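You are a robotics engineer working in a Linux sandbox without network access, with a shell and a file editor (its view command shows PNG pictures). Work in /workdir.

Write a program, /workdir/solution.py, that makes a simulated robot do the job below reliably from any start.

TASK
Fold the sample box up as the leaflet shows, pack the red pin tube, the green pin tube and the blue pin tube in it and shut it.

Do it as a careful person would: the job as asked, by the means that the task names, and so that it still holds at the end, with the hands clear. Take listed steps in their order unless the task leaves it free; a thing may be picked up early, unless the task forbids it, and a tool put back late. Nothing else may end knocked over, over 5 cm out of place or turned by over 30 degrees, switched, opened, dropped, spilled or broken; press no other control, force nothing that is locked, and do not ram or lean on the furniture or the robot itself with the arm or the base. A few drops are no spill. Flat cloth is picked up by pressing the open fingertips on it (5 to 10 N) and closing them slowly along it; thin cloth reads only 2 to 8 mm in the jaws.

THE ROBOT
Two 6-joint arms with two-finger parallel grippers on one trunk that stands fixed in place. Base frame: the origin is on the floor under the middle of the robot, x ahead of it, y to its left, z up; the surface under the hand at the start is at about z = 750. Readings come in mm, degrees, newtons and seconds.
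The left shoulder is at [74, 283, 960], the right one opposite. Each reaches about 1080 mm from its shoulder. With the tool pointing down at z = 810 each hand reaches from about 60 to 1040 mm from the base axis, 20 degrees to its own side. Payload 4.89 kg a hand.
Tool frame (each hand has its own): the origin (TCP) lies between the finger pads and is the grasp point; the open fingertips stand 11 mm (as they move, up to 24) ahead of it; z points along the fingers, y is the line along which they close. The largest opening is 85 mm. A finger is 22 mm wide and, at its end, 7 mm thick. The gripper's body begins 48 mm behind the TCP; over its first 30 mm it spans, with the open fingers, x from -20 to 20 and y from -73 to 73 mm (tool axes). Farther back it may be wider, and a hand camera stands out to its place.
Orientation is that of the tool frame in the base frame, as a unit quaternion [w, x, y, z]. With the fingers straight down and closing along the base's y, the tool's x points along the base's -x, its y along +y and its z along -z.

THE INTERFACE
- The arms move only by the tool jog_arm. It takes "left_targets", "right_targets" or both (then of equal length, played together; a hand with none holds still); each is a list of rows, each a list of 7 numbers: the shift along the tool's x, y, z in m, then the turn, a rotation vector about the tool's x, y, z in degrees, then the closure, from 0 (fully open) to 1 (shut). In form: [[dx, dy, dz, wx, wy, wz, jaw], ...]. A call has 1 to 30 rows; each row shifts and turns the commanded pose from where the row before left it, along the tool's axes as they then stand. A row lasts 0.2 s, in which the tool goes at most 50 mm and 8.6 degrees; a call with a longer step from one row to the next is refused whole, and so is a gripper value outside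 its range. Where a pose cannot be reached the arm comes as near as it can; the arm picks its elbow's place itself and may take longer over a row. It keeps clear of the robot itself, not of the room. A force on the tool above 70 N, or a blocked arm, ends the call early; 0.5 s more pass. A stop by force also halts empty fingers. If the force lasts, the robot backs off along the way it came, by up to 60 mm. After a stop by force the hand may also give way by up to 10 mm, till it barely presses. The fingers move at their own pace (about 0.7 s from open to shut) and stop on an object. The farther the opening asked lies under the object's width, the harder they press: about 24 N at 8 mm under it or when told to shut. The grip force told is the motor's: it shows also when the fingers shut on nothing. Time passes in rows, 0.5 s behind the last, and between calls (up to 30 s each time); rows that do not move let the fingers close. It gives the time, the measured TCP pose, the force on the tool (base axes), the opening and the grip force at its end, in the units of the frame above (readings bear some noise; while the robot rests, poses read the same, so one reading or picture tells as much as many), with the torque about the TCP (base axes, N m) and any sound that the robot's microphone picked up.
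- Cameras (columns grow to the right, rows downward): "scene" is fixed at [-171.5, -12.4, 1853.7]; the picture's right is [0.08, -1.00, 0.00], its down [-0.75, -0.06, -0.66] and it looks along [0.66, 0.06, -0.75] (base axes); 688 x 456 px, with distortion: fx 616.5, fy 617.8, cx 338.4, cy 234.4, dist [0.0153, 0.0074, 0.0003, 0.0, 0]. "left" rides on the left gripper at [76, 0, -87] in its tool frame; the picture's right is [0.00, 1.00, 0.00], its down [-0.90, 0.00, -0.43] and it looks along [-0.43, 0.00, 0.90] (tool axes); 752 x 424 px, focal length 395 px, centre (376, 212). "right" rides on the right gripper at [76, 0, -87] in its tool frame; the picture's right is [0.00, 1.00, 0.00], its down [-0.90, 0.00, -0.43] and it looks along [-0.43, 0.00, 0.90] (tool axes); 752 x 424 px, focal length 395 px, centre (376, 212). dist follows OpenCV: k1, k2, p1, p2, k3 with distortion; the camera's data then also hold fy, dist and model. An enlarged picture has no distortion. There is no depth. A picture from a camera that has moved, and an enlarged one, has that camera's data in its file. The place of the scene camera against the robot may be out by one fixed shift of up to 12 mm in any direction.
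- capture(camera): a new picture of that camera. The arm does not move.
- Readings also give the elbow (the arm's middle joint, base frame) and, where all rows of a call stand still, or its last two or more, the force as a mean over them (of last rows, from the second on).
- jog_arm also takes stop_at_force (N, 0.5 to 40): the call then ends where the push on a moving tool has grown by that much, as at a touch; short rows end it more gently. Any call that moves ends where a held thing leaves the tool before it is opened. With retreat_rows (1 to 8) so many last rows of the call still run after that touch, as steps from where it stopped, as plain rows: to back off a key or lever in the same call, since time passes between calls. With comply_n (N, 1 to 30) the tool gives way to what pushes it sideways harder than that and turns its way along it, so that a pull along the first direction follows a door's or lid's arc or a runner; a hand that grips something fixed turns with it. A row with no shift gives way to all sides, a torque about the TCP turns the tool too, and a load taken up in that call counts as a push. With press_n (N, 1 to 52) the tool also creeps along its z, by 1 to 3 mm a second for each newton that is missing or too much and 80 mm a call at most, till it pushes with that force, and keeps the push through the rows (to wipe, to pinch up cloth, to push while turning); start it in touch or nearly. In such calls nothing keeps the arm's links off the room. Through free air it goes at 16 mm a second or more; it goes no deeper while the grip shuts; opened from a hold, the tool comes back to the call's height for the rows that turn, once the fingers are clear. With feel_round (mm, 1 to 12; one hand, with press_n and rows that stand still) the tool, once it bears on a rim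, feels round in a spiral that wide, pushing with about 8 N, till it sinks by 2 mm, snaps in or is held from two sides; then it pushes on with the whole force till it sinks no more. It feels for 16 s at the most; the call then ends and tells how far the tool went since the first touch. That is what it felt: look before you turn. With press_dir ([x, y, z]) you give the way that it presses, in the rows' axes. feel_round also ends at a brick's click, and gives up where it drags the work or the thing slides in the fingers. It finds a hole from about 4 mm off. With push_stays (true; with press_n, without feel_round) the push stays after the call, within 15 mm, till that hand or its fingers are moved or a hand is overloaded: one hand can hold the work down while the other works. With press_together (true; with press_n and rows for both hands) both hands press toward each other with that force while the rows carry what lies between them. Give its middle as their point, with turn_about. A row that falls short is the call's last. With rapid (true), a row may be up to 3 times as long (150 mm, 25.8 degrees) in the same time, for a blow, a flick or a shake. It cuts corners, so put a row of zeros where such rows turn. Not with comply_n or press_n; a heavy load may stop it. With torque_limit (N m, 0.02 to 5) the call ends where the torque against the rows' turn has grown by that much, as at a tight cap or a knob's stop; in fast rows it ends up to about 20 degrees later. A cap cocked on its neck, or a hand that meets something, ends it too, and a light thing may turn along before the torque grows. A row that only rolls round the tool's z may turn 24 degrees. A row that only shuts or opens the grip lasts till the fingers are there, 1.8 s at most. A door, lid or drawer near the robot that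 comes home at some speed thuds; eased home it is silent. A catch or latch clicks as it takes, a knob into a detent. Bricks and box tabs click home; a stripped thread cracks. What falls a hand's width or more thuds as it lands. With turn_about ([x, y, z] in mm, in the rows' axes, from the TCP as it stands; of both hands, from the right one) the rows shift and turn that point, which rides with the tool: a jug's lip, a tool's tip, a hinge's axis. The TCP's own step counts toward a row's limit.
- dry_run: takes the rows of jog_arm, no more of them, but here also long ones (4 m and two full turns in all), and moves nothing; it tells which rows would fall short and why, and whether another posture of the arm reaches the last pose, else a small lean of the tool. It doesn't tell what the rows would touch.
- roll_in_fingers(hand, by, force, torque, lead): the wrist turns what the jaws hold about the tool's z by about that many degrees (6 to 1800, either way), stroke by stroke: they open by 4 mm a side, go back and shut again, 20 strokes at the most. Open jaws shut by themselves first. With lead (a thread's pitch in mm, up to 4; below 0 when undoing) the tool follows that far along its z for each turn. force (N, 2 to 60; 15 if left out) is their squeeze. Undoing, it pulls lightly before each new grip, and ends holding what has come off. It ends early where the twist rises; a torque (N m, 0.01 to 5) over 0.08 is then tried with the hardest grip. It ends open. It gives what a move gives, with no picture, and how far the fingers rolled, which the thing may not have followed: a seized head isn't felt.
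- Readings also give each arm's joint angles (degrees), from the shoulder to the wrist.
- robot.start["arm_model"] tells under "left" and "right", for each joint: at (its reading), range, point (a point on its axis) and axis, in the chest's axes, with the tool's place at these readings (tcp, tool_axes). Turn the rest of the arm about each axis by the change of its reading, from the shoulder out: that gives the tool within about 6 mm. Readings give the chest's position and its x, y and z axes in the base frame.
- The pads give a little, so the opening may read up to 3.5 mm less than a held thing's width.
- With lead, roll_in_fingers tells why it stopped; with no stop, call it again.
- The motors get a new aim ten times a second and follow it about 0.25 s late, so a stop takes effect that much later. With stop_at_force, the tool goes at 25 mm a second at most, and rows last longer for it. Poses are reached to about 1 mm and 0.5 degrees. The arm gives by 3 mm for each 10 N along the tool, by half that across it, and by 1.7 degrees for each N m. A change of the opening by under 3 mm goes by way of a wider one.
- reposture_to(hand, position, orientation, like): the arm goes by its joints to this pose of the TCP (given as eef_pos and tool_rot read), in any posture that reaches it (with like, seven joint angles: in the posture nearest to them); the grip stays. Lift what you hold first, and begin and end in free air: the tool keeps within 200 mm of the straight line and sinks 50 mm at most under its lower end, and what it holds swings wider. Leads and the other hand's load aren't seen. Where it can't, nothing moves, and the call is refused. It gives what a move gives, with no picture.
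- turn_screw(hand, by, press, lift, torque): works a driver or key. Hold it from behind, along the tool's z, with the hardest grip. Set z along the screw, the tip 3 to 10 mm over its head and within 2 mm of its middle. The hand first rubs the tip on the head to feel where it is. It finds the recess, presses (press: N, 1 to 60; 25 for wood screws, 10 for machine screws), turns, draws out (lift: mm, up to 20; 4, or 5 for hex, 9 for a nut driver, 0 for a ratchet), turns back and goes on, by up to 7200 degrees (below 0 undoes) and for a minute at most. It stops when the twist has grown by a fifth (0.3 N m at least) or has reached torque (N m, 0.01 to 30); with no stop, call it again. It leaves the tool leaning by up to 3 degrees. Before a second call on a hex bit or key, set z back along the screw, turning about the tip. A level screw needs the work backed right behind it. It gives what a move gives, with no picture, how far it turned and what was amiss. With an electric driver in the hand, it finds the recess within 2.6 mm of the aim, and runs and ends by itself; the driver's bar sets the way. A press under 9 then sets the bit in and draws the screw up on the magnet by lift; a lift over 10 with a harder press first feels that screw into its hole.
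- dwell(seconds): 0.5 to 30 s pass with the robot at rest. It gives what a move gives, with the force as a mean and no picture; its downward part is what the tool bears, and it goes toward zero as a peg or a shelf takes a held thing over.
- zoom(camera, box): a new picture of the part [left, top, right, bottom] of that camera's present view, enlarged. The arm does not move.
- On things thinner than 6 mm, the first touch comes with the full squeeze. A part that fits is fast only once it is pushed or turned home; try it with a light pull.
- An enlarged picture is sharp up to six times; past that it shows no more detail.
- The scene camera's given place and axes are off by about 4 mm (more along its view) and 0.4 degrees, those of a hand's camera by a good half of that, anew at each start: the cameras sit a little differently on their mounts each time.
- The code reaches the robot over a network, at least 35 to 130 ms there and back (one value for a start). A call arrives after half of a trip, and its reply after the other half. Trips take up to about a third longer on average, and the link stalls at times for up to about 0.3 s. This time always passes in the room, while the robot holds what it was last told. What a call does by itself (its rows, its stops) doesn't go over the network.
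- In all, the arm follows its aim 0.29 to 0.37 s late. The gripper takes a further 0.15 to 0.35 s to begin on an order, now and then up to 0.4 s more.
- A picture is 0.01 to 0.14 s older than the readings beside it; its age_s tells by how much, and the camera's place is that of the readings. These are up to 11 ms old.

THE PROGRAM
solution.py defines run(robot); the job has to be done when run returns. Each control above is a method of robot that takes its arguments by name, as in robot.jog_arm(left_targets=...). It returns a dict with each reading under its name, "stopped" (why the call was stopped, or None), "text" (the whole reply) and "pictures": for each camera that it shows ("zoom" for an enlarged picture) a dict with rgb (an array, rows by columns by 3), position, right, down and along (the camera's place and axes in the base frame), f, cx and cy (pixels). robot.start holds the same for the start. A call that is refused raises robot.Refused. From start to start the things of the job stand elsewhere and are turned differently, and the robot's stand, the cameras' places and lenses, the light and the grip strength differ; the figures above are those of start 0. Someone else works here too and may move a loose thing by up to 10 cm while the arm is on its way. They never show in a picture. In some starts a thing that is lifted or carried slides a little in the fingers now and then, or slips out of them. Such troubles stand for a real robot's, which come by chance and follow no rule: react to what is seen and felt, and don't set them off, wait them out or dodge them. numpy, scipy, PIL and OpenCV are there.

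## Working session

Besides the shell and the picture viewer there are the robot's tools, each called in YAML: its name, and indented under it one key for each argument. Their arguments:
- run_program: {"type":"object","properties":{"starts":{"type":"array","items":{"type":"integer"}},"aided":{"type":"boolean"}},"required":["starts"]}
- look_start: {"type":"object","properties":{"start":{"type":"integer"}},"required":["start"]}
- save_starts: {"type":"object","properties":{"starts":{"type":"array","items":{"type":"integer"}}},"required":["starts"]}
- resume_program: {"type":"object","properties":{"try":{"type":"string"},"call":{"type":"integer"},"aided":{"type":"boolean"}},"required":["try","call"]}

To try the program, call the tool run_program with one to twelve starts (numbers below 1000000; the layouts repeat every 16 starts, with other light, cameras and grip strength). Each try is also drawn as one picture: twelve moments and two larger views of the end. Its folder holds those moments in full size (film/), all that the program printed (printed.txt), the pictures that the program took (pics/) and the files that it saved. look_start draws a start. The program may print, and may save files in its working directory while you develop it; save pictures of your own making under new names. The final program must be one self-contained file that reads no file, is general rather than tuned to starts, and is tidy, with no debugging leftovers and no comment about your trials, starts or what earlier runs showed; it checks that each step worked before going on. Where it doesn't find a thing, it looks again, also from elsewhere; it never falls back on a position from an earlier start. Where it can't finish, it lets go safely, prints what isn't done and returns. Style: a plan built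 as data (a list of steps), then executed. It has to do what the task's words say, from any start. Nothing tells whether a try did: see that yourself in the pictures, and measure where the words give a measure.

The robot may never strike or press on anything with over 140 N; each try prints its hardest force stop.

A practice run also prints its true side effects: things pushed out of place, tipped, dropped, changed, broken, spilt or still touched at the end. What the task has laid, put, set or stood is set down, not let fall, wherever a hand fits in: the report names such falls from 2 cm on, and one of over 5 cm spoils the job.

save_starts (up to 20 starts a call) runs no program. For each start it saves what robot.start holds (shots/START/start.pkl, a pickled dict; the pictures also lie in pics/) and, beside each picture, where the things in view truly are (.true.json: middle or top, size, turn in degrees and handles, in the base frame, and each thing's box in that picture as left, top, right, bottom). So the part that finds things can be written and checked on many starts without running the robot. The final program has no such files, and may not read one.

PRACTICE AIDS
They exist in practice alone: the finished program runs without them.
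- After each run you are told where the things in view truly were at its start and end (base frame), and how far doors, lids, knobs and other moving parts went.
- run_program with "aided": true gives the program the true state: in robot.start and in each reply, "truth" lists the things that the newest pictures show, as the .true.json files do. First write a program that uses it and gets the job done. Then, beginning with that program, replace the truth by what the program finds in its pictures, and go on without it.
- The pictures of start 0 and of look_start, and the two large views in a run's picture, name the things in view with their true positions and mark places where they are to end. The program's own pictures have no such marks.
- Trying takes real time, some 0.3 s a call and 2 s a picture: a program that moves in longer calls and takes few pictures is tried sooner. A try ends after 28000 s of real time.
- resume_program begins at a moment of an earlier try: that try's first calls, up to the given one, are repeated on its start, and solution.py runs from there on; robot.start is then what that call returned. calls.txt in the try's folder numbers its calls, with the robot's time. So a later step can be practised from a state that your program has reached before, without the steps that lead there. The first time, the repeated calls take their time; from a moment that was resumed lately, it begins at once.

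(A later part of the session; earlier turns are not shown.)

```bash
cd /workdir; ls; ls src dev; wc -l src/*; cat src/p1.py
```

```text
dev
pics
runs
shots
solution.py
src
start0
dev:
a.txt
b.txt
boxm.py
cam.py
data.py
e1.py
e10.py
e11.py
e12.py
e13.py
e14.py
e15.py
e2.py
e3.py
e4.py
e5.py
e6.py
e7.py
e8.py
e9.py
ed.py
f
fake.py
g1.py
kin.py
l
lay.py
leaflets.pkl
lf.py
lib0.py
mk
s
sc0.png
sc1.png
sc2.png
sc3.png
show.py
top.py
tr.py
v.png
v1.py
v2.py
v3.py
v4.py
w.png
x1.py

src:
p1.py
p2.py
p3.py
p4.py
p5.py
t_collect.py
t_dev.py
  287 src/p1.py
  119 src/p2.py
  293 src/p3.py
  190 src/p4.py
  638 src/p5.py
   42 src/t_collect.py
   76 src/t_dev.py
 1645 total
"""Fold the sample box, pack the three pin tubes in it and shut it.

Lengths are in mm, angles in degrees and poses are 4 x 4 matrices. A path is a
list of (tool pose, finger gap) pairs. The box frame has its origin on the table
under the middle of the base, x along the long side and y toward the lid.
"""
import itertools
import re
from collections import namedtuple
from functools import partial

import cv2
import numpy as np
from scipy.optimize import least_squares
from scipy.spatial import cKDTree
from scipy.spatial.transform import Rotation

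TABLE = 750.0
UP = np.array([0.0, 0.0, 1.0])
X_AXIS = np.array([1.0, 0.0, 0.0])
Y_AXIS = np.array([0.0, 1.0, 0.0])


class Trouble(Exception):
    """A step cannot go on as planned."""


# ---------------------------------------------------------------- geometry

def unit(v):
    return np.asarray(v, float) / np.linalg.norm(v)


def cross(a, b):
    return np.array([a[1] * b[2] - a[2] * b[1], a[2] * b[0] - a[0] * b[2], a[0] * b[1] - a[1] * b[0]])


def heading(angle):
    return np.array([np.cos(np.radians(angle)), np.sin(np.radians(angle))])


def bearing(v):
    return np.degrees(np.arctan2(v[1], v[0]))


def wrap(angle):
    return (angle + 180) % 360 - 180


def spin(vector):
    return cv2.Rodrigues(np.radians(np.asarray(vector, float)))[0]


def turn_between(a, b):
    return Rotation.from_matrix(a[:3, :3].T @ b[:3, :3]).as_rotvec(degrees=True)


def pose(position=(0, 0, 0), axes=np.eye(3)):
    m = np.eye(4)
    m[:3, :3], m[:3, 3] = axes, position
    return m


def planar(x, y, yaw=0.0, z=0.0):
    return pose((x, y, z), spin(UP * yaw))


def lifted(m, height):
    return pose(UP * height) @ m


def carried(m, points):
    return np.asarray(points, float) @ m[:3, :3].T + m[:3, 3]


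def seen_from(m, points):
    return (np.asarray(points, float) - m[:3, 3]) @ m[:3, :3]


def axes_of(z, x):
    z = unit(z)
    x = unit(x - z * (z @ x))
    return np.array([x, cross(z, x), z]).T


def leaning(azimuth, tilt):
    """Tool z when the wrist leans toward the azimuth."""
    cos, sin = heading(tilt)
    return -np.array([*(heading(azimuth) * sin), cos])


def with_point_at(position, axes, point):
    return pose(np.asarray(position, float) - axes @ point, axes)


ROLLS = (np.eye(4), planar(0, 0, 180))


def placed(path, frame, roll=ROLLS[0]):
    return [(frame @ m @ roll, gap) for m, gap in path]


def some(items, count):
    return [items[i] for i in np.unique(np.linspace(0, len(items) - 1, count).round().astype(int))]


# ---------------------------------------------------------------- the robot's shape

SIGN = {"left": 1, "right": -1}
OTHER = {"left": "right", "right": "left"}
SHOULDER = {hand: np.array([60.0, 420.0 * s, 960.0]) for hand, s in SIGN.items()}
UPPER_ARM, FOREARM, WRIST_OFFSET, WRIST_LINK, HAND_LENGTH = 425.0, 392.0, 134.0, 100.0, 242.0
OPEN = 85.0
GAP_STEP = 4.0  # the fingers make smaller changes by way of a wider opening
FINGER_HALF_WIDTH = 11.0
FINGER_PROFILE = ((0.0, 0.0), (4.9, 0.0), (12.3, 7.5))  # (out from the pad, back from the tip)
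ASIDE = {hand: pose((430, 400 * s, 1080), axes_of(-UP, -X_AXIS)) for hand, s in SIGN.items()}

Posture = namedtuple("Posture", "reach margin roll link spheres")


def tip_length(gap):
    """How far the fingertips stand ahead of the TCP."""
    return np.sqrt(57.1 ** 2 - (gap / 2 - 6) ** 2) - 33.0


TIP = np.array([0.0, 0.0, tip_length(0)])
TIP_CORNERS = np.array([(x * half, y * out, -back) for x in (-1, 1) for y in (-1, 1)
                        for half, (out, back) in zip((FINGER_HALF_WIDTH, 7), FINGER_PROFILE[1:])])


def hand_spheres(gap):
    tip, half = tip_length(gap), gap / 2
    finger = np.array([(0, half + 3, tip - 9, 11), (0, half + 5, tip - 28, 13), (0, half + 17, tip - 46, 17),
                       (0, 0.3 * gap + 36, tip - 67, 18), (0, 0.12 * gap + 52, -62 - 0.28 * gap, 17),
                       (0, 20, -85, 25)])
    body = [(0, 0, -62, 25), (0, 0, -120, 41), (0, 0, -160, 41), (0, 0, -200, 42), (0, 0, -242, 48),
            (0, 0, -270, 42), (-40, 0, -100, 25), (82, 0, -98, 24), (55, 0, -110, 12)]
    return np.vstack([finger, finger * (1, -1, 1, 1), body])


def posture(hand, m, gap=0.0):
    """The elbow-up posture for a tool pose: spare reach, least spare of all limits, and covering spheres."""
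    s, z, shoulder = SIGN[hand], m[:3, 2], SHOULDER[hand]
    wrist = m[:3, 3] - HAND_LENGTH * z
    span = (wrist - shoulder)[:2]
    skew = np.degrees(np.arcsin(min(1.0, WRIST_OFFSET / np.hypot(*span))))
    ahead = np.array([*heading(bearing(span) + s * skew), 0])
    across = cross(UP, ahead)
    link = unit(cross(z, across))
    knuckle = wrist - WRIST_LINK * link
    end = knuckle + s * WRIST_OFFSET * across
    length = np.linalg.norm(end - shoulder)
    along = min(UPPER_ARM, (length ** 2 + UPPER_ARM ** 2 - FOREARM ** 2) / (2 * length))
    line = (end - shoulder) / length
    elbow = shoulder + along * line + np.sqrt(max(0.0, UPPER_ARM ** 2 - along ** 2)) * cross(line, across)
    roll = bearing((-link @ m[:3, 0], link @ m[:3, 1]))
    reach = min(UPPER_ARM + FOREARM - 5 - length, length - 150)
    margin = min(reach, 175 - abs(roll), 78 - abs(np.degrees(np.arcsin(z @ across))))
    arm = [((knuckle + wrist) / 2, 42), (knuckle, 48), (knuckle - 25 * s * across, 42), ((knuckle + end) / 2, 42),
           (end, 48), (elbow, 62), (elbow - 138 * s * across, 65)]
    arm += [(elbow + (end - elbow) * k / 7, 42) for k in range(1, 7)]
    spheres = hand_spheres(gap)
    spheres[:, :3] = carried(m, spheres[:, :3])
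    return Posture(reach, margin, roll, link, np.vstack([spheres, [(*p, r) for p, r in arm]]))


def clearance(a, b):
    return (np.linalg.norm(a[:, None, :3] - b[None, :, :3], axis=2) - a[:, None, 3] - b[None, :, 3]).min()


def hand_distance(m, points):
    """Least distance from a shut hand, taken as rounded slabs, to the points."""
    if len(points) == 0:
        return np.inf
    slabs = np.array([  # x range, two (|y|, z) ends, radius
        (-11, 11, 3, 21, 3, -11, 3), (-7, 7, 8, 13, 8, -16, 4.8), (-14.5, 14.5, 7, -20, 26, -25, 7),
        (-17.5, 17.5, 26, -25, 54, -60, 7), (-19.5, 19.5, 9, -30, 13, -76, 6), (-12, 12, 0, -66, 15, -85, 22),
        (-10, 10, 30, -80, 54, -60, 8), (-37.5, 37.5, 0, -135, 0, -260, 37.5), (-30, 30, 0, -108, 30, -108, 8),
        (-53, -28, 0, -96, 0, -104, 18), (63, 100, 0, -95, 0, -100, 17)])
    local = seen_from(m, points)
    offset = np.c_[abs(local[:, 1]), local[:, 2]][:, None] - slabs[:, 2:4]
    run = slabs[:, 4:6] - slabs[:, 2:4]
    share = np.clip((offset * run).sum(-1) / (run * run).sum(-1), 0, 1)
    radial = np.linalg.norm(offset - share[..., None] * run, axis=-1) - slabs[:, 6]
    axial = np.maximum(slabs[:, 0] - local[:, :1], local[:, :1] - slabs[:, 1])
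    return np.hypot(np.maximum(radial, 0), np.maximum(axial, 0)).min()


def glide(hand, a, b):
    """Poses on the straight line from a to b that roll the way the wrist's range allows."""
    first, last = posture(hand, a).roll, posture(hand, b).roll
    count = int(max(abs(last - first) / 15, np.linalg.norm(a[:3, 3] - b[:3, 3]) / 75)) + 1
    poses = []
    for share in np.arange(1, count) / count:
        position, z = a[:3, 3] + (b - a)[:3, 3] * share, unit(a[:3, 2] + (b - a)[:3, 2] * share)
        link = posture(hand, pose(position, axes_of(z, X_AXIS))).link
        poses.append(pose(position, axes_of(z, -link)) @ planar(0, 0, first + (last - first) * share))
    return poses + [b]


class Arms:
    """Turns paths into jog rows and keeps track of the commanded poses."""

    def __init__(self, robot):
        self.robot = robot
        self.reading = robot.dwell(seconds=0.5)
        self.aim = {hand: self.measured(hand) for hand in SIGN}
        self.gap = {hand: float(np.clip(self.opening(hand), 0, OPEN)) for hand in SIGN}
        self.clicks = 0

    def measured(self, hand):
        w, x, y, z = self.reading[hand + "_tool_rot"]
        return pose(self.reading[hand + "_eef_pos"], Rotation.from_quat([x, y, z, w]).as_matrix())

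    def opening(self, hand):
        return self.reading[hand + "_finger_gap"]

    def force(self, hand):
        return np.array(self.reading[hand + "_force"])

    def spheres(self, hand):
        return posture(hand, self.aim[hand], self.gap[hand]).spheres

    def note(self, reading):
        self.reading = reading
        self.clicks += sum(line.count("click") for line in reading["text"].splitlines() if line.startswith("heard"))

    def wait(self, seconds):
        self.note(self.robot.dwell(seconds=seconds))

    def grip(self, hand, gap):
        self.move({hand: [(self.aim[hand], gap)] * 3})

    def shift(self, hand, by, step=8):
        self.move({hand: [(pose(by) @ self.aim[hand], self.gap[hand])] * 2}, step)

    def settle(self, hand):
        """In free air, drop the error that has built up between the aim and the true pose."""
        here = self.measured(hand)
        if np.linalg.norm(turn_between(here, self.aim[hand])) < 0.6:
            here[:3, :3] = self.aim[hand][:3, :3]
        self.aim[hand] = here

    def subdivided(self, paths, step, turn):
        now = {hand: (self.aim[hand], self.gap[hand]) for hand in paths}
        rows = []
        for i in range(max(map(len, paths.values()))):
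            goal = {hand: path[min(i, len(path) - 1)] for hand, path in paths.items()}
            legs = {hand: ((goal[hand][0] - m)[:3, 3], turn_between(m, goal[hand][0]), goal[hand][1] - gap)
                    for hand, (m, gap) in now.items()}
            count = 1 + int(max(max(np.linalg.norm(shift) / step, np.linalg.norm(twist) / turn)
                                for shift, twist, _ in legs.values()))
            for share in np.arange(1, count + 1) / count:
                rows.append({hand: (pose(shift * share) @ now[hand][0] @ pose(axes=spin(twist * share)),
                                    now[hand][1] + widen * share) for hand, (shift, twist, widen) in legs.items()})
            now = goal
        return rows

    def move(self, paths, step=40, turn=8, carrying=False, **options):
        """Plays the hands' paths together. Returns whether they were followed to the end.

        Card that slides out from between the fingers stops the robot; unless carrying, the paths then go on.
        """
        rows = self.subdivided(paths, step, turn)
        while rows:
            targets = {hand + "_targets": [] for hand in rows[0]}
            for row in rows[:30]:
                for hand, (m, gap) in row.items():
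                    shift, twist = seen_from(self.aim[hand], m[:3, 3]) / 1000, turn_between(self.aim[hand], m)
                    closure = np.clip(1 - GAP_STEP * round(gap / GAP_STEP) / OPEN, 0, 1)
                    targets[hand + "_targets"].append([float(v) for v in (*shift, *twist, closure)])
                    self.aim[hand], self.gap[hand] = m, gap
            self.note(self.robot.jog_arm(**targets, **options))
            why = self.reading["stopped"]
            if not why:
                rows = rows[30:]
                continue
            idle = {hand: (self.aim[hand], self.gap[hand]) for hand in SIGN}
            self.aim = {hand: self.measured(hand) for hand in SIGN}
            if carrying or "left the tool" not in why:
                return False
            rest = rows[int((re.findall(r"row (\d+)", why) or [30])[0]):] or rows[-1:]
            rows = self.subdivided({hand: [row.get(hand, idle[hand]) for row in rest] for hand in SIGN}, step, turn)
        return True
```

```bash
cd /workdir; cat src/p2.py src/p3.py
```

```text
# ---------------------------------------------------------------- the box

CARD = 3.0
HALF_LENGTH, HALF_WIDTH = 96.5, 56.6
SIDE, WALL, WALL_TOP, INNER_WALL, LID, WING, FLAP = 37.6, 38.0, 6.7, 35.6, 102.9, 29.7, 28.9
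RIM = WALL + CARD
BLANK_MIDDLE = np.array([0.0, 43.0, 0.0])
TUBE_LENGTH, TUBE_WIDTH, SLEEVE_LENGTH = 160.0, 20.0, 87.5

Panel = namedtuple("Panel", "parent hinge outline")


def mirrored(points):
    return [(-x, y) for x, y in reversed(points)]


def build_panels():
    """The flat blank. A hinge frame has x pointing from the crease out over its panel."""
    def panel(parent, x, y, direction, outline):
        return Panel(parent, planar(x, y, direction), np.array(outline, float))

    def across(parent, y, half):
        return panel(parent, 0, y, 90 * np.sign(y), half + mirrored(half))

    panels = {
        "base": across(None, 0, [(96.5, -56.6), (96.5, 56.6)]),
        "front wall": across("base", -56.6, [(97.8, -94.7), (97.8, -56.6)]),
        "wall top": across("front wall", -94.7, [(93, -101.4), (93.2, -94.7)]),
        "inner wall": across("wall top", -101.4, [(35.7, -137), (37.3, -140), (68.5, -140), (70.5, -137),
                                                  (90.5, -137), (93, -101.4)]),
        "back wall": across("base", 56.6, [(96.3, 56.6), (96.3, 94.6)]),
        "lid": across("back wall", 94.6, [(92.6, 94.6), (92.6, 197.5)]),
        "flap": across("lid", 197.5, [(87, 197.5), (76, 226.4)])}
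    for end, s, turned in (("right", 1, list), ("left", -1, mirrored)):
        side = end + " side"
        panels[side] = panel("base", 96.5 * s, 0, 90 - 90 * s,
                             turned([(96.5, -54.5), (134.2, -54.5), (134.2, 54.5), (96.5, 54.5)]))
        panels[end + " front ear"] = panel(side, 116 * s, -53.1, -90, turned(
            [(99.5, -53.1), (99.5, -102), (122.3, -102), (132.3, -82.5), (132.3, -53.1)]))
        panels[end + " back ear"] = panel(side, 116 * s, 53.1, 90, turned(
            [(99.5, 53.1), (132.3, 53.1), (132.3, 79), (122.3, 98.5), (99.5, 98.5)]))
        panels[end + " wing"] = panel("lid", 92 * s, 155, 90 - 90 * s, turned(
            [(92, 101.3), (99, 102.7), (106, 108), (113, 117), (121.7, 133), (121.7, 178.5), (92, 190)]))
    return panels


def rim_samples(outline, spacing=4.0):
    """Points along an anticlockwise outline, and the outward normals there."""
    points, normals = [], []
    for a, b in zip(outline, np.roll(outline, -1, axis=0)):
        count = int(np.linalg.norm(b - a) / spacing) + 1
        points += [(*(a + (b - a) * (k + 0.5) / count), 0) for k in range(count)]
        normals += [unit([b[1] - a[1], a[0] - b[0], 0])] * count
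    return np.array(points), np.array(normals)


def face_samples(outline, spacing=9.0):
    grid = itertools.product(*(np.arange(lo + 6, hi, spacing) for lo, hi in zip(outline.min(0), outline.max(0))))
    inside = [(x, y, 0) for x, y in grid if cv2.pointPolygonTest(np.float32(outline), (x, y), True) > 3]
    return np.vstack([rim_samples(outline)[0], np.reshape(inside, (-1, 3))])


def cut_edges(name):
    """The sides of a panel's outline that do not lie along a crease."""
    hinges = [panel.hinge for other, panel in PANELS.items() if name in (other, panel.parent)]
    corners = np.c_[PANELS[name].outline, np.zeros(len(PANELS[name].outline))]
    sides = np.stack([corners, np.roll(corners, -1, axis=0)], axis=1)
    return sides[[all(abs(seen_from(hinge, side)[:, 0]).max() > 1.6 for hinge in hinges) for side in sides]]


PANELS = build_panels()
CUTS = {name: cut_edges(name) for name in PANELS}
RIMS = {name: rim_samples(panel.outline) for name, panel in PANELS.items()}
FACES = {name: face_samples(panel.outline) for name, panel in PANELS.items()}


class Box(namedtuple("Box", "place angles")):
    """Where the box lies (x, y, yaw) and how far each crease is folded."""

    @property
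    def frame(self):
        return planar(*self.place, z=TABLE)

    @property
    def middle(self):
        return carried(self.frame, BLANK_MIDDLE)

    def at(self, place):
        return Box(np.array(place, float), self.angles)

    def centred(self, middle, yaw):
        return self.at((*(middle[:2] - (spin(UP * yaw) @ BLANK_MIDDLE)[:2]), yaw))

    def folded(self, angles):
        return Box(self.place, {**self.angles, **angles})

    def panel_poses(self):
        poses = {"base": lifted(self.frame, CARD / 2)}
        for name, (parent, hinge, _) in PANELS.items():
            if parent:
                crease, fold = hinge[:3, 3], spin(-hinge[:3, 1] * self.angles[name])
                poses[name] = poses[parent] @ with_point_at(crease, fold, crease)
        return poses

    def points(self):
        return np.vstack([carried(m, FACES[name]) for name, m in self.panel_poses().items()])

    def raised_points(self):
        points = self.points()
        return points[points[:, 2] > TABLE + 7]

    def faces(self):
        return [carried(m, np.c_[PANELS[name].outline, np.full(len(PANELS[name].outline), z)])
                for name, m in self.panel_poses().items() for z in (-CARD / 2, CARD / 2)]


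FLAT = Box(np.zeros(3), dict.fromkeys(PANELS, 0.0))


# ---------------------------------------------------------------- seeing

CAMERA = np.array([76.0, 0.0, -87.0])
COLOURS = ("red", "green", "blue")


def viewpoint(target, offset, behind):
    """Tool pose that puts the camera at target + offset, looking past the open fingers at the target."""
    axes = axes_of(-np.asarray(offset, float), np.array([*heading(behind), 0])) @ spin(Y_AXIS * 21)
    return with_point_at(np.add(target, offset), axes, CAMERA)


def sample(image, pixels):
    pixels = np.float32(pixels)
    values = cv2.remap(image, pixels.reshape(len(pixels), -1, 2), None, cv2.INTER_LINEAR)
    return values.reshape(pixels.shape[:-1] + image.shape[2:])


class Picture:
    """A hand camera's picture, balanced so that the table is grey."""

    def __init__(self, hand, data, mounts, spheres):
        self.hand, self.mounts = hand, mounts
        self.nominal = pose(data["position"], axes_of(data["along"], np.array(data["right"])))
        self.focal, self.centre = data["f"], np.array([data["cx"], data["cy"]]) - 0.5
        self.shape = data["rgb"].shape[:2]
        self.free = np.zeros(self.shape, np.float32)
        self.free[2:-2, 2:-2] = 1
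        for sphere, depth in zip(spheres, seen_from(self.nominal, spheres[:, :3])[:, 2]):
            if depth > sphere[3] + 20:
                u, v = self.project(sphere[:3])
                cv2.circle(self.free, (int(u), int(v)), int(self.focal * (sphere[3] + 2) / depth), 0, -1)
        rgb = cv2.GaussianBlur(np.float32(data["rgb"]), (0, 0), 0.6) + 6
        ratio = rgb[self.free > 0][::7]
        ratio = ratio / ratio[:, 1:2]
        warmth = ratio[:, 0] / ratio[:, 2]
        self.rgb = rgb / np.median(ratio[warmth < np.percentile(warmth, 45)], axis=0)
        red, green, blue = np.log(self.rgb).transpose(2, 0, 1)
        self.warmth, self.tint, self.light = red - blue, green - (red + blue) / 2, green
        self.card = np.clip((self.warmth - 0.1) / 0.2, 0, 1) * (self.tint > -0.03) * (self.tint < 0.2)
        contrast = cv2.morphologyEx(self.light, cv2.MORPH_GRADIENT, np.ones((3, 3), np.uint8))
        self.edges = np.clip((cv2.GaussianBlur(contrast, (0, 0), 0.8) - 0.06) / 0.3, 0, 1)

    @property
    def camera(self):
        mount = self.mounts[self.hand]
        return self.nominal @ pose(mount[:3], spin(mount[3:]))

    def project(self, points):
        local = seen_from(self.camera, points)
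        return self.focal * local[..., :2] / np.maximum(local[..., 2:], 20) + self.centre

    def on_plane(self, pixels, height):
        camera = self.camera
        rays = np.c_[(np.asarray(pixels, float) - self.centre) / self.focal, np.ones(len(pixels))] @ camera[:3, :3].T
        return camera[:3, 3] + rays * (height - camera[2, 3]) / np.minimum(rays[:, 2:], -0.05)

    def silhouette(self, faces):
        mask = np.zeros(self.shape, np.float32)
        corners = np.int32(self.project(np.vstack(faces)) * 16)
        for face in np.split(corners, np.cumsum([len(face) for face in faces])[:-1]):
            cv2.fillPoly(mask, [face], 1, cv2.LINE_8, 4)
        return mask


def table_grid(middle, half, cell):
    steps = np.arange(-half, half + cell / 2, cell)
    x, y = np.meshgrid(middle[0] + steps, middle[1] + steps, indexing="ij")
    return np.dstack([x, y, np.full(x.shape, TABLE + CARD)])


def search_box(pictures, box, radius):
    """Coarse place of a box with known folds: card inside its outline, none just outside."""
    cell, half = 5.0, 260
    grid = table_grid(box.middle, radius + half, cell)
    maps = [sample((2 * p.card - 1) * p.free, p.project(grid)) for p in pictures]
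    patches = [p.project(table_grid(box.middle, half, cell)) for p in pictures]
    found = []
    for yaw in range(-180, 180, 3):
        faces, score = box.centred(box.middle, yaw).faces(), 0
        for picture, seen, patch in zip(pictures, maps, patches):
            inside = sample(picture.silhouette(faces), patch)
            band = np.ones((9, 9), np.uint8)
            template = 2 * inside - cv2.dilate(inside, band) - 0.7 * cv2.erode(inside, band)
            score = score + cv2.matchTemplate(seen, template, cv2.TM_CCORR)
        i, j = np.unravel_index(score.argmax(), score.shape)
        found.append((score[i, j], yaw, box.middle[:2] + cell * np.array([i, j]) - radius))
    _, yaw, middle = max(found, key=lambda item: item[0])
    return box.centred(middle, yaw)


def match_outline(picture, box, span):
    """Pairs points of the box's outline with the card's edge in the picture.

    Returns the points (per panel, in the flat blank), the edge pixels, the outline's normals
    there, and how many points were in view.
    """
    mask, offsets = picture.silhouette(box.faces()), np.arange(-span - 2, span + 2.1, 0.5)
    excess = np.float32(picture.rgb[..., 0] - picture.rgb[..., 2]) * (picture.tint > -0.05)
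    points, pixels, directions, in_view = {}, [np.zeros((0, 2))], [np.zeros((0, 2))], 0
    for name, m in box.panel_poses().items():
        rim, outward = RIMS[name]
        at, ahead, out, over = picture.project(carried(m, [rim, rim + np.cross(UP, outward), rim + outward, rim + UP]))
        normal = (ahead - at)[:, ::-1] * (1, -1)
        normal *= (np.sign(((out - at) * normal).sum(1)) / (np.linalg.norm(normal, axis=1) + 1e-9))[:, None]
        face = np.sign(((over - at) * normal).sum(1))[:, None] * CARD / 2
        lines = (at + (over - at) * face)[:, None] + offsets[:, None] * normal[:, None]
        shown = (sample(mask, lines[:, offsets >= 1.5]).max(1) < 0.6) & (sample(picture.free, lines).min(1) > 0.9)
        profile, card = sample(excess, lines), sample(picture.card, lines)
        drop = (profile[:, 2:-6] - profile[:, 6:-2]) * (card[:, :-8] > 0.5) * (card[:, 8:] < 0.5)
        good = shown & (drop.max(1) > 8)
        weight = np.maximum(drop[good] - 0.6 * drop[good].max(1, keepdims=True), 0)
        pixels.append((lines[good, 4:-4] * weight[..., None]).sum(1) / weight.sum(1, keepdims=True))
        points[name] = (rim + UP * face)[good]
        directions.append(normal[good])
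        in_view += shown.sum()
    return points, np.vstack(pixels), np.vstack(directions), in_view


def refine_box(pictures, box, calibrate=False):
    """Fits place and folds to the card's outline. Returns the box and the share of its outline that fits.

    With calibrate, the cameras' places on their mounts are fitted too.
    """
    creases = [name for name, angle in box.angles.items() if angle]
    mounts, hands = pictures[0].mounts, list(SIGN) if calibrate else []
    prior = np.r_[box.place, [box.angles[name] for name in creases], np.zeros(6 * len(hands))]
    spread = np.r_[30, 30, 10, np.full(len(creases), 3.0), [1, 1, 1, 0.15, 0.15, 0.15] * len(hands)]

    def unpacked(values):
        mounts.update(zip(hands, values[3 + len(creases):].reshape(-1, 6)))
        return box.at(values[:3]).folded(dict(zip(creases, values[3:])))

    def misses(values):
        poses, parts = unpacked(values).panel_poses(), [(values - prior) / spread]
        for picture, (points, pixels, normals, _) in zip(pictures, matches):
            model = picture.project(np.vstack([carried(poses[name], p) for name, p in points.items()]))
            parts.append(((model - pixels) * normals).sum(1))
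        return np.concatenate(parts)

    values = prior
    for span in (10, 5, 3):
        matches = [match_outline(picture, unpacked(values), span) for picture in pictures]
        values = least_squares(misses, values, loss="cauchy", f_scale=span / 4, x_scale="jac", max_nfev=15).x
    fitting = (abs(misses(values)[len(prior):]) < 1.5).sum()
    return box.at(unpacked(values).place), fitting / max(60, sum(match[3] for match in matches))


def agreement(picture, box):
    """How well a box explains a picture: plain card on its faces and contrast along its visible cut edges."""
    camera, nearest, gains = picture.camera, np.zeros(picture.shape, np.float32), np.zeros(picture.shape, np.float32)
    for name, m in box.panel_poses().items():
        corners = picture.project(PANELS[name].outline @ m[:3, :2].T + m[:3, 3])
        low, high = (np.clip(p, 0, picture.shape[::-1]).astype(int) for p in (corners.min(0) - 3, corners.max(0) + 4))
        if min(high - low) < 1:
            continue
        window = np.s_[low[1]:high[1], low[0]:high[0]]
        kind = np.zeros((high - low)[::-1], np.uint8)
        cv2.fillPoly(kind, [np.int32((corners - low) * 16)], 1, cv2.LINE_8, 4)
        cv2.polylines(kind, list(np.int32((picture.project(carried(m, CUTS[name])) - low) * 16)), False, 2, 2, shift=4)
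        plane = camera[:3, :3].T @ m[:3, 2] / (m[:3, 2] @ (m - camera)[:3, 3] + 1e-6)
        rows, columns = ((index - centre) / picture.focal for index, centre in zip(np.ogrid[window], picture.centre[::-1]))
        nearness = plane[0] * columns + plane[1] * rows + plane[2] + 1e-5 * kind
        shown = (kind > 0) & (nearness > nearest[window])
        card, edges = picture.card[window], picture.edges[window]
        np.copyto(gains[window], np.where(kind == 1, 2 * card - 1 - 1.5 * edges, card + 4 * edges - 2), where=shown)
        np.copyto(nearest[window], nearness, where=shown)
    return float((gains * picture.free).sum())


def likeliest(pictures, boxes):
    return max(boxes, key=lambda box: sum(agreement(picture, box) for picture in pictures))


def fit_folds(pictures, box, touched):
    """The box with the touched creases, and those next to them, folded as the pictures show them."""
    ranges = {"front wall": [{"front wall": wall, "wall top": 0.4 * bend, "inner wall": 0.6 * bend}
                             for wall in range(0, 91, 9) for bend in (*range(0, 131, 13), 180)],
              "back wall": [{"back wall": wall, "lid": lid} for wall in range(0, 91, 9) for lid in range(0, 100, 9)],
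              "wall top": [], "inner wall": [], "lid": []}
    creases = [name for name, panel in PANELS.items() if name in touched or panel.parent in touched]
    for name in creases:
        options = ranges.get(name, [{name: angle} for angle in range(-16, 130, 4)])
        box = likeliest(pictures, [box, *map(box.folded, options)])
    creases += sorted({PANELS[name].parent for name in touched} - {"base", *creases})
    for step, name in itertools.product((6, 6, 3, 3, 1.5), creases):
        countered = [()] + [(child,) for child in creases if PANELS[child].parent == name and child in ranges]
        options = [{name: box.angles[name] + turn, **{child: box.angles[child] - 1.3 * turn for child in children}}
                   for turn in (-step, step) for children in countered]
        box = likeliest(pictures, [box, *map(box.folded, options)])
    return box


class Leaflet:
    """The leaflet's stand. Its frame has x along the foot, to the robot's left, and y over the free table."""

    DEPTH, HEIGHT = 195.0, 270.0

    def __init__(self, ends, start):
        self.frame = planar(*ends.mean(0), bearing(ends[1] - ends[0]), TABLE)
        self.half = np.linalg.norm(ends[1] - ends[0]) / 2
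        if seen_from(self.frame, start)[1] < 0:
            self.frame = self.frame @ ROLLS[1]

    def clearance(self, spheres):
        """From the stand, taken as a wedge, and from the wall that may be right behind it."""
        x, y, z = seen_from(self.frame, spheres[:, :3]).T
        front = np.maximum((y * self.HEIGHT + z * self.DEPTH) / np.hypot(self.HEIGHT, self.DEPTH), z - self.HEIGHT)
        stand = np.hypot(np.maximum(front, 0), np.maximum(abs(x) - self.half, 0))
        return (np.minimum(stand, y + self.DEPTH - 20) - spheres[:, 3]).min()


def find_leaflet(pictures, box):
    """The foot is the white edge that all views put at the same place on the table and that faces the box."""
    cell = 3.0
    grid = table_grid(box.middle, 660, cell)
    white, views = 0, 0
    for picture in pictures:
        on_card = (picture.silhouette(box.faces()) * picture.free) > 0
        if on_card.sum() < 500:
            continue
        bright = picture.light > np.median(picture.light[on_card]) + 0.08
        paper = np.float32(bright & (abs(picture.warmth) < 0.16))
        pixels = picture.project(grid)
        white = white + sample(paper * picture.free, pixels)
        views = views + sample(picture.free, pixels)
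    agreed = np.uint8((white > 0.65 * views) & (views > 1.5))
    agreed = cv2.morphologyEx(agreed, cv2.MORPH_CLOSE, np.ones((3, 3), np.uint8))
    bare = np.float32((white < 0.35 * views) & (views > 0.5))
    edge = np.argwhere(agreed > cv2.erode(agreed, np.ones((3, 3), np.uint8)))
    if len(edge) < 50:
        return None
    offsets = grid[edge[:, 0], edge[:, 1], :2] - box.middle[:2]
    foot = offsets[:0]
    for direction in range(-180, 180):
        normal = heading(direction)
        near = offsets[sample(bare, (edge - 3 * normal)[:, ::-1]) > 0.9]
        counts = np.histogram(near @ normal, np.arange(120, 520, 2.0))[0]
        line = near[abs(near @ normal - 121 - 2 * np.convolve(counts, np.ones(3), "same").argmax()) < 4]
        foot = max(foot, line, key=len)
    if len(foot) * cell < 200:
        return None
    along = np.linalg.svd(foot - foot.mean(0), full_matrices=False)[2][0]
    spots = np.sort((foot - foot.mean(0)) @ along)
    spots = max(np.split(spots, np.flatnonzero(np.diff(spots) > 60) + 1), key=len)
    return Leaflet(box.middle[:2] + foot.mean(0) + np.outer(spots[[0, -1]], along), box.middle)


def tube_mask(picture, colour):
    red, green, blue = np.log(picture.rgb).transpose(2, 0, 1)
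    lead = {"red": red - green - 0.2, "green": green - np.maximum(red, blue) + 0.1, "blue": blue - red - 0.1}[colour]
    if colour == "blue":
        lead = lead * (blue > green + 0.1)
    return np.uint8(lead > 0.27)


def find_tube(picture, colour, floor=TABLE):
    """A tube's frame on the floor under its middle, x toward the coloured half, and a cost for the sighting."""
    mask = cv2.morphologyEx(tube_mask(picture, colour), cv2.MORPH_CLOSE, np.ones((5, 5), np.uint8))
    blobs = cv2.findContours(mask, cv2.RETR_EXTERNAL, cv2.CHAIN_APPROX_NONE)[0]
    blobs = sorted((blob[:, 0] for blob in blobs if cv2.contourArea(blob) > 12), key=len, reverse=True)
    if not blobs:
        return None
    flats = [picture.on_plane(blob, floor + 0.75 * TUBE_WIDTH)[:, :2] for blob in blobs]
    near = [np.linalg.norm(flat.mean(0) - flats[0].mean(0)) < SLEEVE_LENGTH for flat in flats]
    rim, flat = (np.vstack(list(itertools.compress(parts, near))) for parts in (blobs, flats))
    if sample(picture.free, rim).min() < 0.9:
        return None
    sleeve = np.array(list(itertools.product((TUBE_LENGTH / 2 - SLEEVE_LENGTH, TUBE_LENGTH / 2),
                                             (-TUBE_WIDTH / 2, TUBE_WIDTH / 2), (0, TUBE_WIDTH))))
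    directions, eye = heading(np.arange(0, 360, 6)), picture.camera[:3, 3]
    extent, pixel = (rim @ directions).max(0), np.linalg.norm(eye - (*flat.mean(0), floor)) / picture.focal

    def misses(place):
        frame = planar(*place, z=floor)
        on_near_face = sleeve[:, 1] * (seen_from(frame, eye)[1] - sleeve[:, 1]) > 0
        shown = sleeve[on_near_face | (sleeve[:, 0] > 0) | (sleeve[:, 2] > 0)]
        miss = (picture.project(carried(frame, shown)) @ directions).max(0) - extent
        return miss - np.clip(miss.mean(), 0, 1.5)

    def streaks(fit):
        """How plainly the bare half, with its pin, shows as streaks along the tube."""
        strip = [[(x, y, TUBE_WIDTH / 2) for y in np.arange(-9, 9.1, 1.5)] for x in range(-66, -14, 3)]
        steps = np.diff(sample(picture.light, picture.project(carried(planar(*fit.x, z=floor), strip))), axis=1)
        return abs(np.median(steps, axis=0)).sum()

    axis = np.linalg.svd(flat - flat.mean(0), full_matrices=False)[2][0]
    worse, fit = sorted((least_squares(misses, [*(flat.mean(0) - way * sleeve[:, 0].mean()), bearing(way)])
                         for way in (axis, -axis)), key=streaks)
    error = np.sqrt(np.mean(fit.fun ** 2)) * pixel
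    if error > 3:
        return None
    return planar(*fit.x, z=floor), pixel + error + 0.2 / (streaks(fit) - streaks(worse) + 0.01)
```

```bash
cd /workdir; cat src/p4.py
```

```text
# ---------------------------------------------------------------- strokes
# Fold paths are drawn in a hinge frame's (x, z) plane. A lean tips the wrist outward, along +x.

# One hand pins the card at one of the spots, aiming press mm too deep. The other follows the legs (paths),
# waits for dwell seconds and takes the way back. After that the creases should stand as in folds.
Stroke = namedtuple("Stroke", "legs back spots press folds dwell", defaults=(0,))

DOWN = axes_of(-UP, X_AXIS)
FRONT, BACK = PANELS["front wall"].hinge, PANELS["back wall"].hinge
RIDGE = -HALF_WIDTH + WALL_TOP / 2
BASE_SPOTS = [(x * half, y, CARD) for y, half in ((15, 45), (35, 45), (46, 25)) for x in (0, -1, 1)]
STRADDLE = 76.0


def on_card(*legs):
    """A point on the outer face of a chain of panels, each given as (length, fold)."""
    point, angle = np.array([0, CARD / 2]), 0
    for length, fold in legs:
        angle += fold
        point = point + length * heading(angle)
    return point + CARD / 2 * heading(angle - 90)


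def standing(point, axes):
    """A shut hand with its tip over the point and its lowest corner at the point's height."""
    return with_point_at(point - UP * (TIP_CORNERS @ axes[2]).min(), axes, TIP)


def nudge(point, lean):
    """A shut hand with the leading corner of its tip at the point."""
    axes = axes_of(leaning(0, lean), X_AXIS)
    return with_point_at((point[0], 0, point[1]), axes, TIP - FINGER_HALF_WIDTH * X_AXIS), 0.0


def astride(point, lean, gap, out=0.0):
    """An open hand, closing across the crease, with the leading finger's tip at the point."""
    axes = axes_of(leaning(0, lean), Y_AXIS)
    return with_point_at((point[0], 0, point[1]), axes, (0, -gap / 2 - out, tip_length(gap))), gap


def panel_length(name):
    return seen_from(PANELS[name].hinge, RIMS[name][0])[:, 0].max()


def pin_spots(name):
    """Spots on the parent panel that are in line with a push on this panel."""
    distances = {"side": (136, 120), "wing": (122, 105), "flap": (72,)}[name.split()[-1]]
    return carried(PANELS[name].hinge, [(-distance, 0, CARD) for distance in distances])


def prise(length, attempt):
    """Legs that press on a flat panel's edge and take it up by friction, with a fresh bite half way."""
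    radius, legs = length - 7.5 - min(attempt, 2), []
    for angles in ((3, 6, 9, 12, 16, 20, 25, 30, 36, 42), (3, 7, 12, 18, 24, 30, 36, 42, 48, 54)):
        push = [(length + 7, 8)] + [(length + 7, 0)] * 3 + [(x, 0) for x in (length + 2, length - 3, radius, radius)]
        lift = [on_card((radius, angle)) for angle in (0, 0, *angles, angles[-1])]
        legs += [push, lift + [(length + 7, lift[-1][1])]]
    return [[nudge(point, -1) for point in leg] for leg in legs]


def sweep(length, first, top, lean=10):
    """Carries a panel's raised edge round on the finger's face."""
    shaft, points = heading(90 - lean), []
    for angle in (*np.arange(first, top, 9), top):
        point = on_card((length, angle)) - 6.5 * shaft if angle < 90 - lean else on_card((length - 6.5, angle))
        lowest = 2 * FINGER_HALF_WIDTH * shaft[0] + 0.5
        points.append(np.array([point[0] - np.interp(angle, (40, 80), (3, 1)), max(point[1], lowest)]))
    return [nudge(p, lean) for p in [points[0] + (11, 0), points[0] + (3, 0)] + points]


def crease(name, now, top, dwell, rest, attempt):
    """Overfolds a panel to top, so that it springs back to rest."""
    length, hinge = panel_length(name), PANELS[name].hinge
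    legs = prise(length, attempt) * int(now < 22) + [sweep(length, np.clip(now - 20, 15, 50), top)]
    back = sweep(length, rest - 30, top)[-2::-1]
    return Stroke([placed(leg, hinge) for leg in legs], placed(back, hinge), pin_spots(name), 16, {name: rest}, dwell)


def swing_ear(name, top):
    """Leads an ear of a standing side round into the tray."""
    sx, sy = np.sign(PANELS[name].hinge[:2, 3])

    def directions(angle):
        cos, sin = heading(angle)
        return np.array([-sx * sin, sy * cos, 0]), np.array([sx * cos, sy * sin, 0])

    def behind_ear(angle):
        along, out = directions(angle)
        axes = axes_of(-0.14 * out - UP, directions(top)[1])
        root = np.array([HALF_LENGTH * sx, PANELS[name].hinge[1, 3], np.interp(angle, (0, 60), (8, 12))])
        return standing(root + 36 * along + (CARD / 2 + (TIP_CORNERS @ axes.T @ -out).max()) * out, axes), 0.0

    spots = [(-40 * sx, y, CARD) for y in (0, 25, -25)] + [(0, -25 * sy, CARD)]
    return Stroke([[behind_ear(angle) for angle in (*np.arange(-45, top, 10), top, top, top)]],
                  [behind_ear(angle) for angle in np.linspace(top - 15, 60, 7)], spots, 6, {name: 84}, 1)


def straighten(name, inward):
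    """Pushes a side upright again once its ears are in."""
    path = placed([nudge((x, 22), -1) for x in (25, 12, -inward, -inward)], PANELS[name].hinge)
    return Stroke([path], path[::-1], pin_spots(name), 10, {name: 85}, 5)


def raise_front_wall(wall, bend, attempt):
    """Takes up the inner wall, creases it, and lifts the front wall by it."""
    length = INNER_WALL + WALL_TOP / 2
    legs = prise(length, attempt) * int(2 * wall + bend < 22) + [sweep(length, 15, 100)]
    legs = [placed(leg, FRONT @ planar(WALL + WALL_TOP / 2, 0)) for leg in legs]
    arc = [nudge(on_card((51, angle)), min(angle - 30, 30)) for angle in np.linspace(45, 88 + 4 * attempt, 10)]
    legs[-1] += placed(arc, FRONT)
    return Stroke(legs, placed([arc[-3], nudge((30, 48), 30), nudge((55, 48), 30)], FRONT), BASE_SPOTS, 17,
                  {"front wall": 35, "wall top": 15, "inner wall": 35}, 4)


def spanning(lead, rear):
    """An open hand with a fingertip at each of two points."""
    return astride(lead, -bearing(rear - lead), np.linalg.norm(rear - lead))


def roll_front_wall(wall, bend):
    """The rear finger stands the creased wall up and backs it while the other rolls the inner wall down."""
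    def backing(rear, gap, lean):
        return spanning(rear + gap * heading(180 - lean), rear)

    if bend < 68:  # the leading finger lifts the wall by its inner wall
        arc = [np.array([75, 37])] + [on_card(leg) for leg in np.linspace((52, 45), (60, 102), 12)]
        path = [astride(lead, np.interp(lead[1], (37, 58), (33, 60)), 40) for lead in arc]
    else:  # the inner wall is hooked over already, and the leading finger passes above it
        arc = [on_card((26, angle)) for angle in np.linspace(max(wall - 8, 25), 87, 10)]
        arc = [np.array([62, arc[0][1]])] + arc
        path = [backing(rear, 68, np.interp(rear[1], (10, 22), (42, 60))) for rear in arc]
        path += [backing(arc[-1], gap, 60) for gap in (68, 62, 56, 50, 45, 40, 40)]
    leads = [(-18, 60), (-21, 56), (-23, 52), (-24, 48), *np.linspace((-24, 44), (-20, 11), 12)]
    path += [spanning(np.array(lead), np.array([1.5, np.interp(lead[1], (11, 60), (11, 27))])) for lead in leads]
    rear = np.array([1.5, 11])
    path += [backing(rear, gap, 0) for gap in (21, 21, 21, 18, 15, 12)] + [astride((-WALL_TOP / 2, 12), 0, 0)] * 9
    back = [backing(rear + (0, 3), gap, 0) for gap in (12, 12, 20, 30, 40, 50, 50, 50)]
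    return Stroke([placed(path, FRONT)], placed(back, FRONT), BASE_SPOTS, 16,
                  {"front wall": 90, "wall top": 90, "inner wall": 90})


def on_lid(wall, lid, distance):
    return on_card((WALL, wall), (distance, lid))


def on_flap(wall, lid, flap, distance):
    return on_card((WALL, wall), (LID, lid), (distance, flap))


def raise_lid():
    """Gets under the creased flap and stands the back wall up by it."""
    folds = [(wall, np.interp(wall, (0, 12, 60), (0, 13, 30))) for wall in (2, *range(6, 91, 6))] + [(90, 36), (90, 42)]
    points = [(170, 10), (150, 10), (144, 10)] + [on_flap(*fold, 62, 8) - 2 * heading(sum(fold)) for fold in folds]
    path = placed([nudge(p, 22) for p in points], BACK)
    return Stroke([path], path[:-12:-1], [(0, RIDGE, RIM)], 12, {"back wall": 46, "lid": 19}, 1)


def tip_lid(wall, lid, distance):
    """The leading finger of a wide open hand against the raised lid."""
    lean, normal = 32, heading(wall + lid - 90)
    bulk = max((out * heading(-lean) - back * heading(90 - lean)) @ normal for out, back in FINGER_PROFILE)
    return astride(on_lid(wall, lid, distance) + bulk * normal, lean, STRADDLE)


def straddle_lid(ajar, behind=-1.0):
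    """One finger backs the back wall while the other holds the lid so many degrees from shut."""
    rear = np.array([behind, 30])
    front = min((on_lid(89, 91 - ajar, distance) for distance in np.arange(50, 80, 0.1)),
                key=lambda point: abs(np.linalg.norm(point - rear) - STRADDLE))
    return astride(front, -bearing(rear - front), STRADDLE)


def bring_lid_over():
    stages = ((40, 15, 85), (50, 22, 85), (62, 28, 85), (75, 32, 75), (85, 34, 70), (90, 36, 70))
    return Stroke([placed([tip_lid(*stage) for stage in stages], BACK)], [], [(0, RIDGE, RIM)], 10,
                  {"back wall": 90, "lid": 42})


def bend_flap(ajar, flap, shift=(0, 0)):
    """A shut hand, coming from the front, against the flap of the lid that is held ajar."""
    x, z = on_flap(89, 91 - ajar, flap, 19) + shift
    return placed([nudge((-x, z), 15)], ROLLS[1])[0]


def leaning_poses(spots, tilts):
    for spot, azimuth, tilt, sign in itertools.product(spots, range(0, 360, 20), tilts, (1, -1)):
        z = leaning(azimuth, tilt)
        yield standing(np.array(spot, float), axes_of(z, sign * cross(z, UP))), tilt
```

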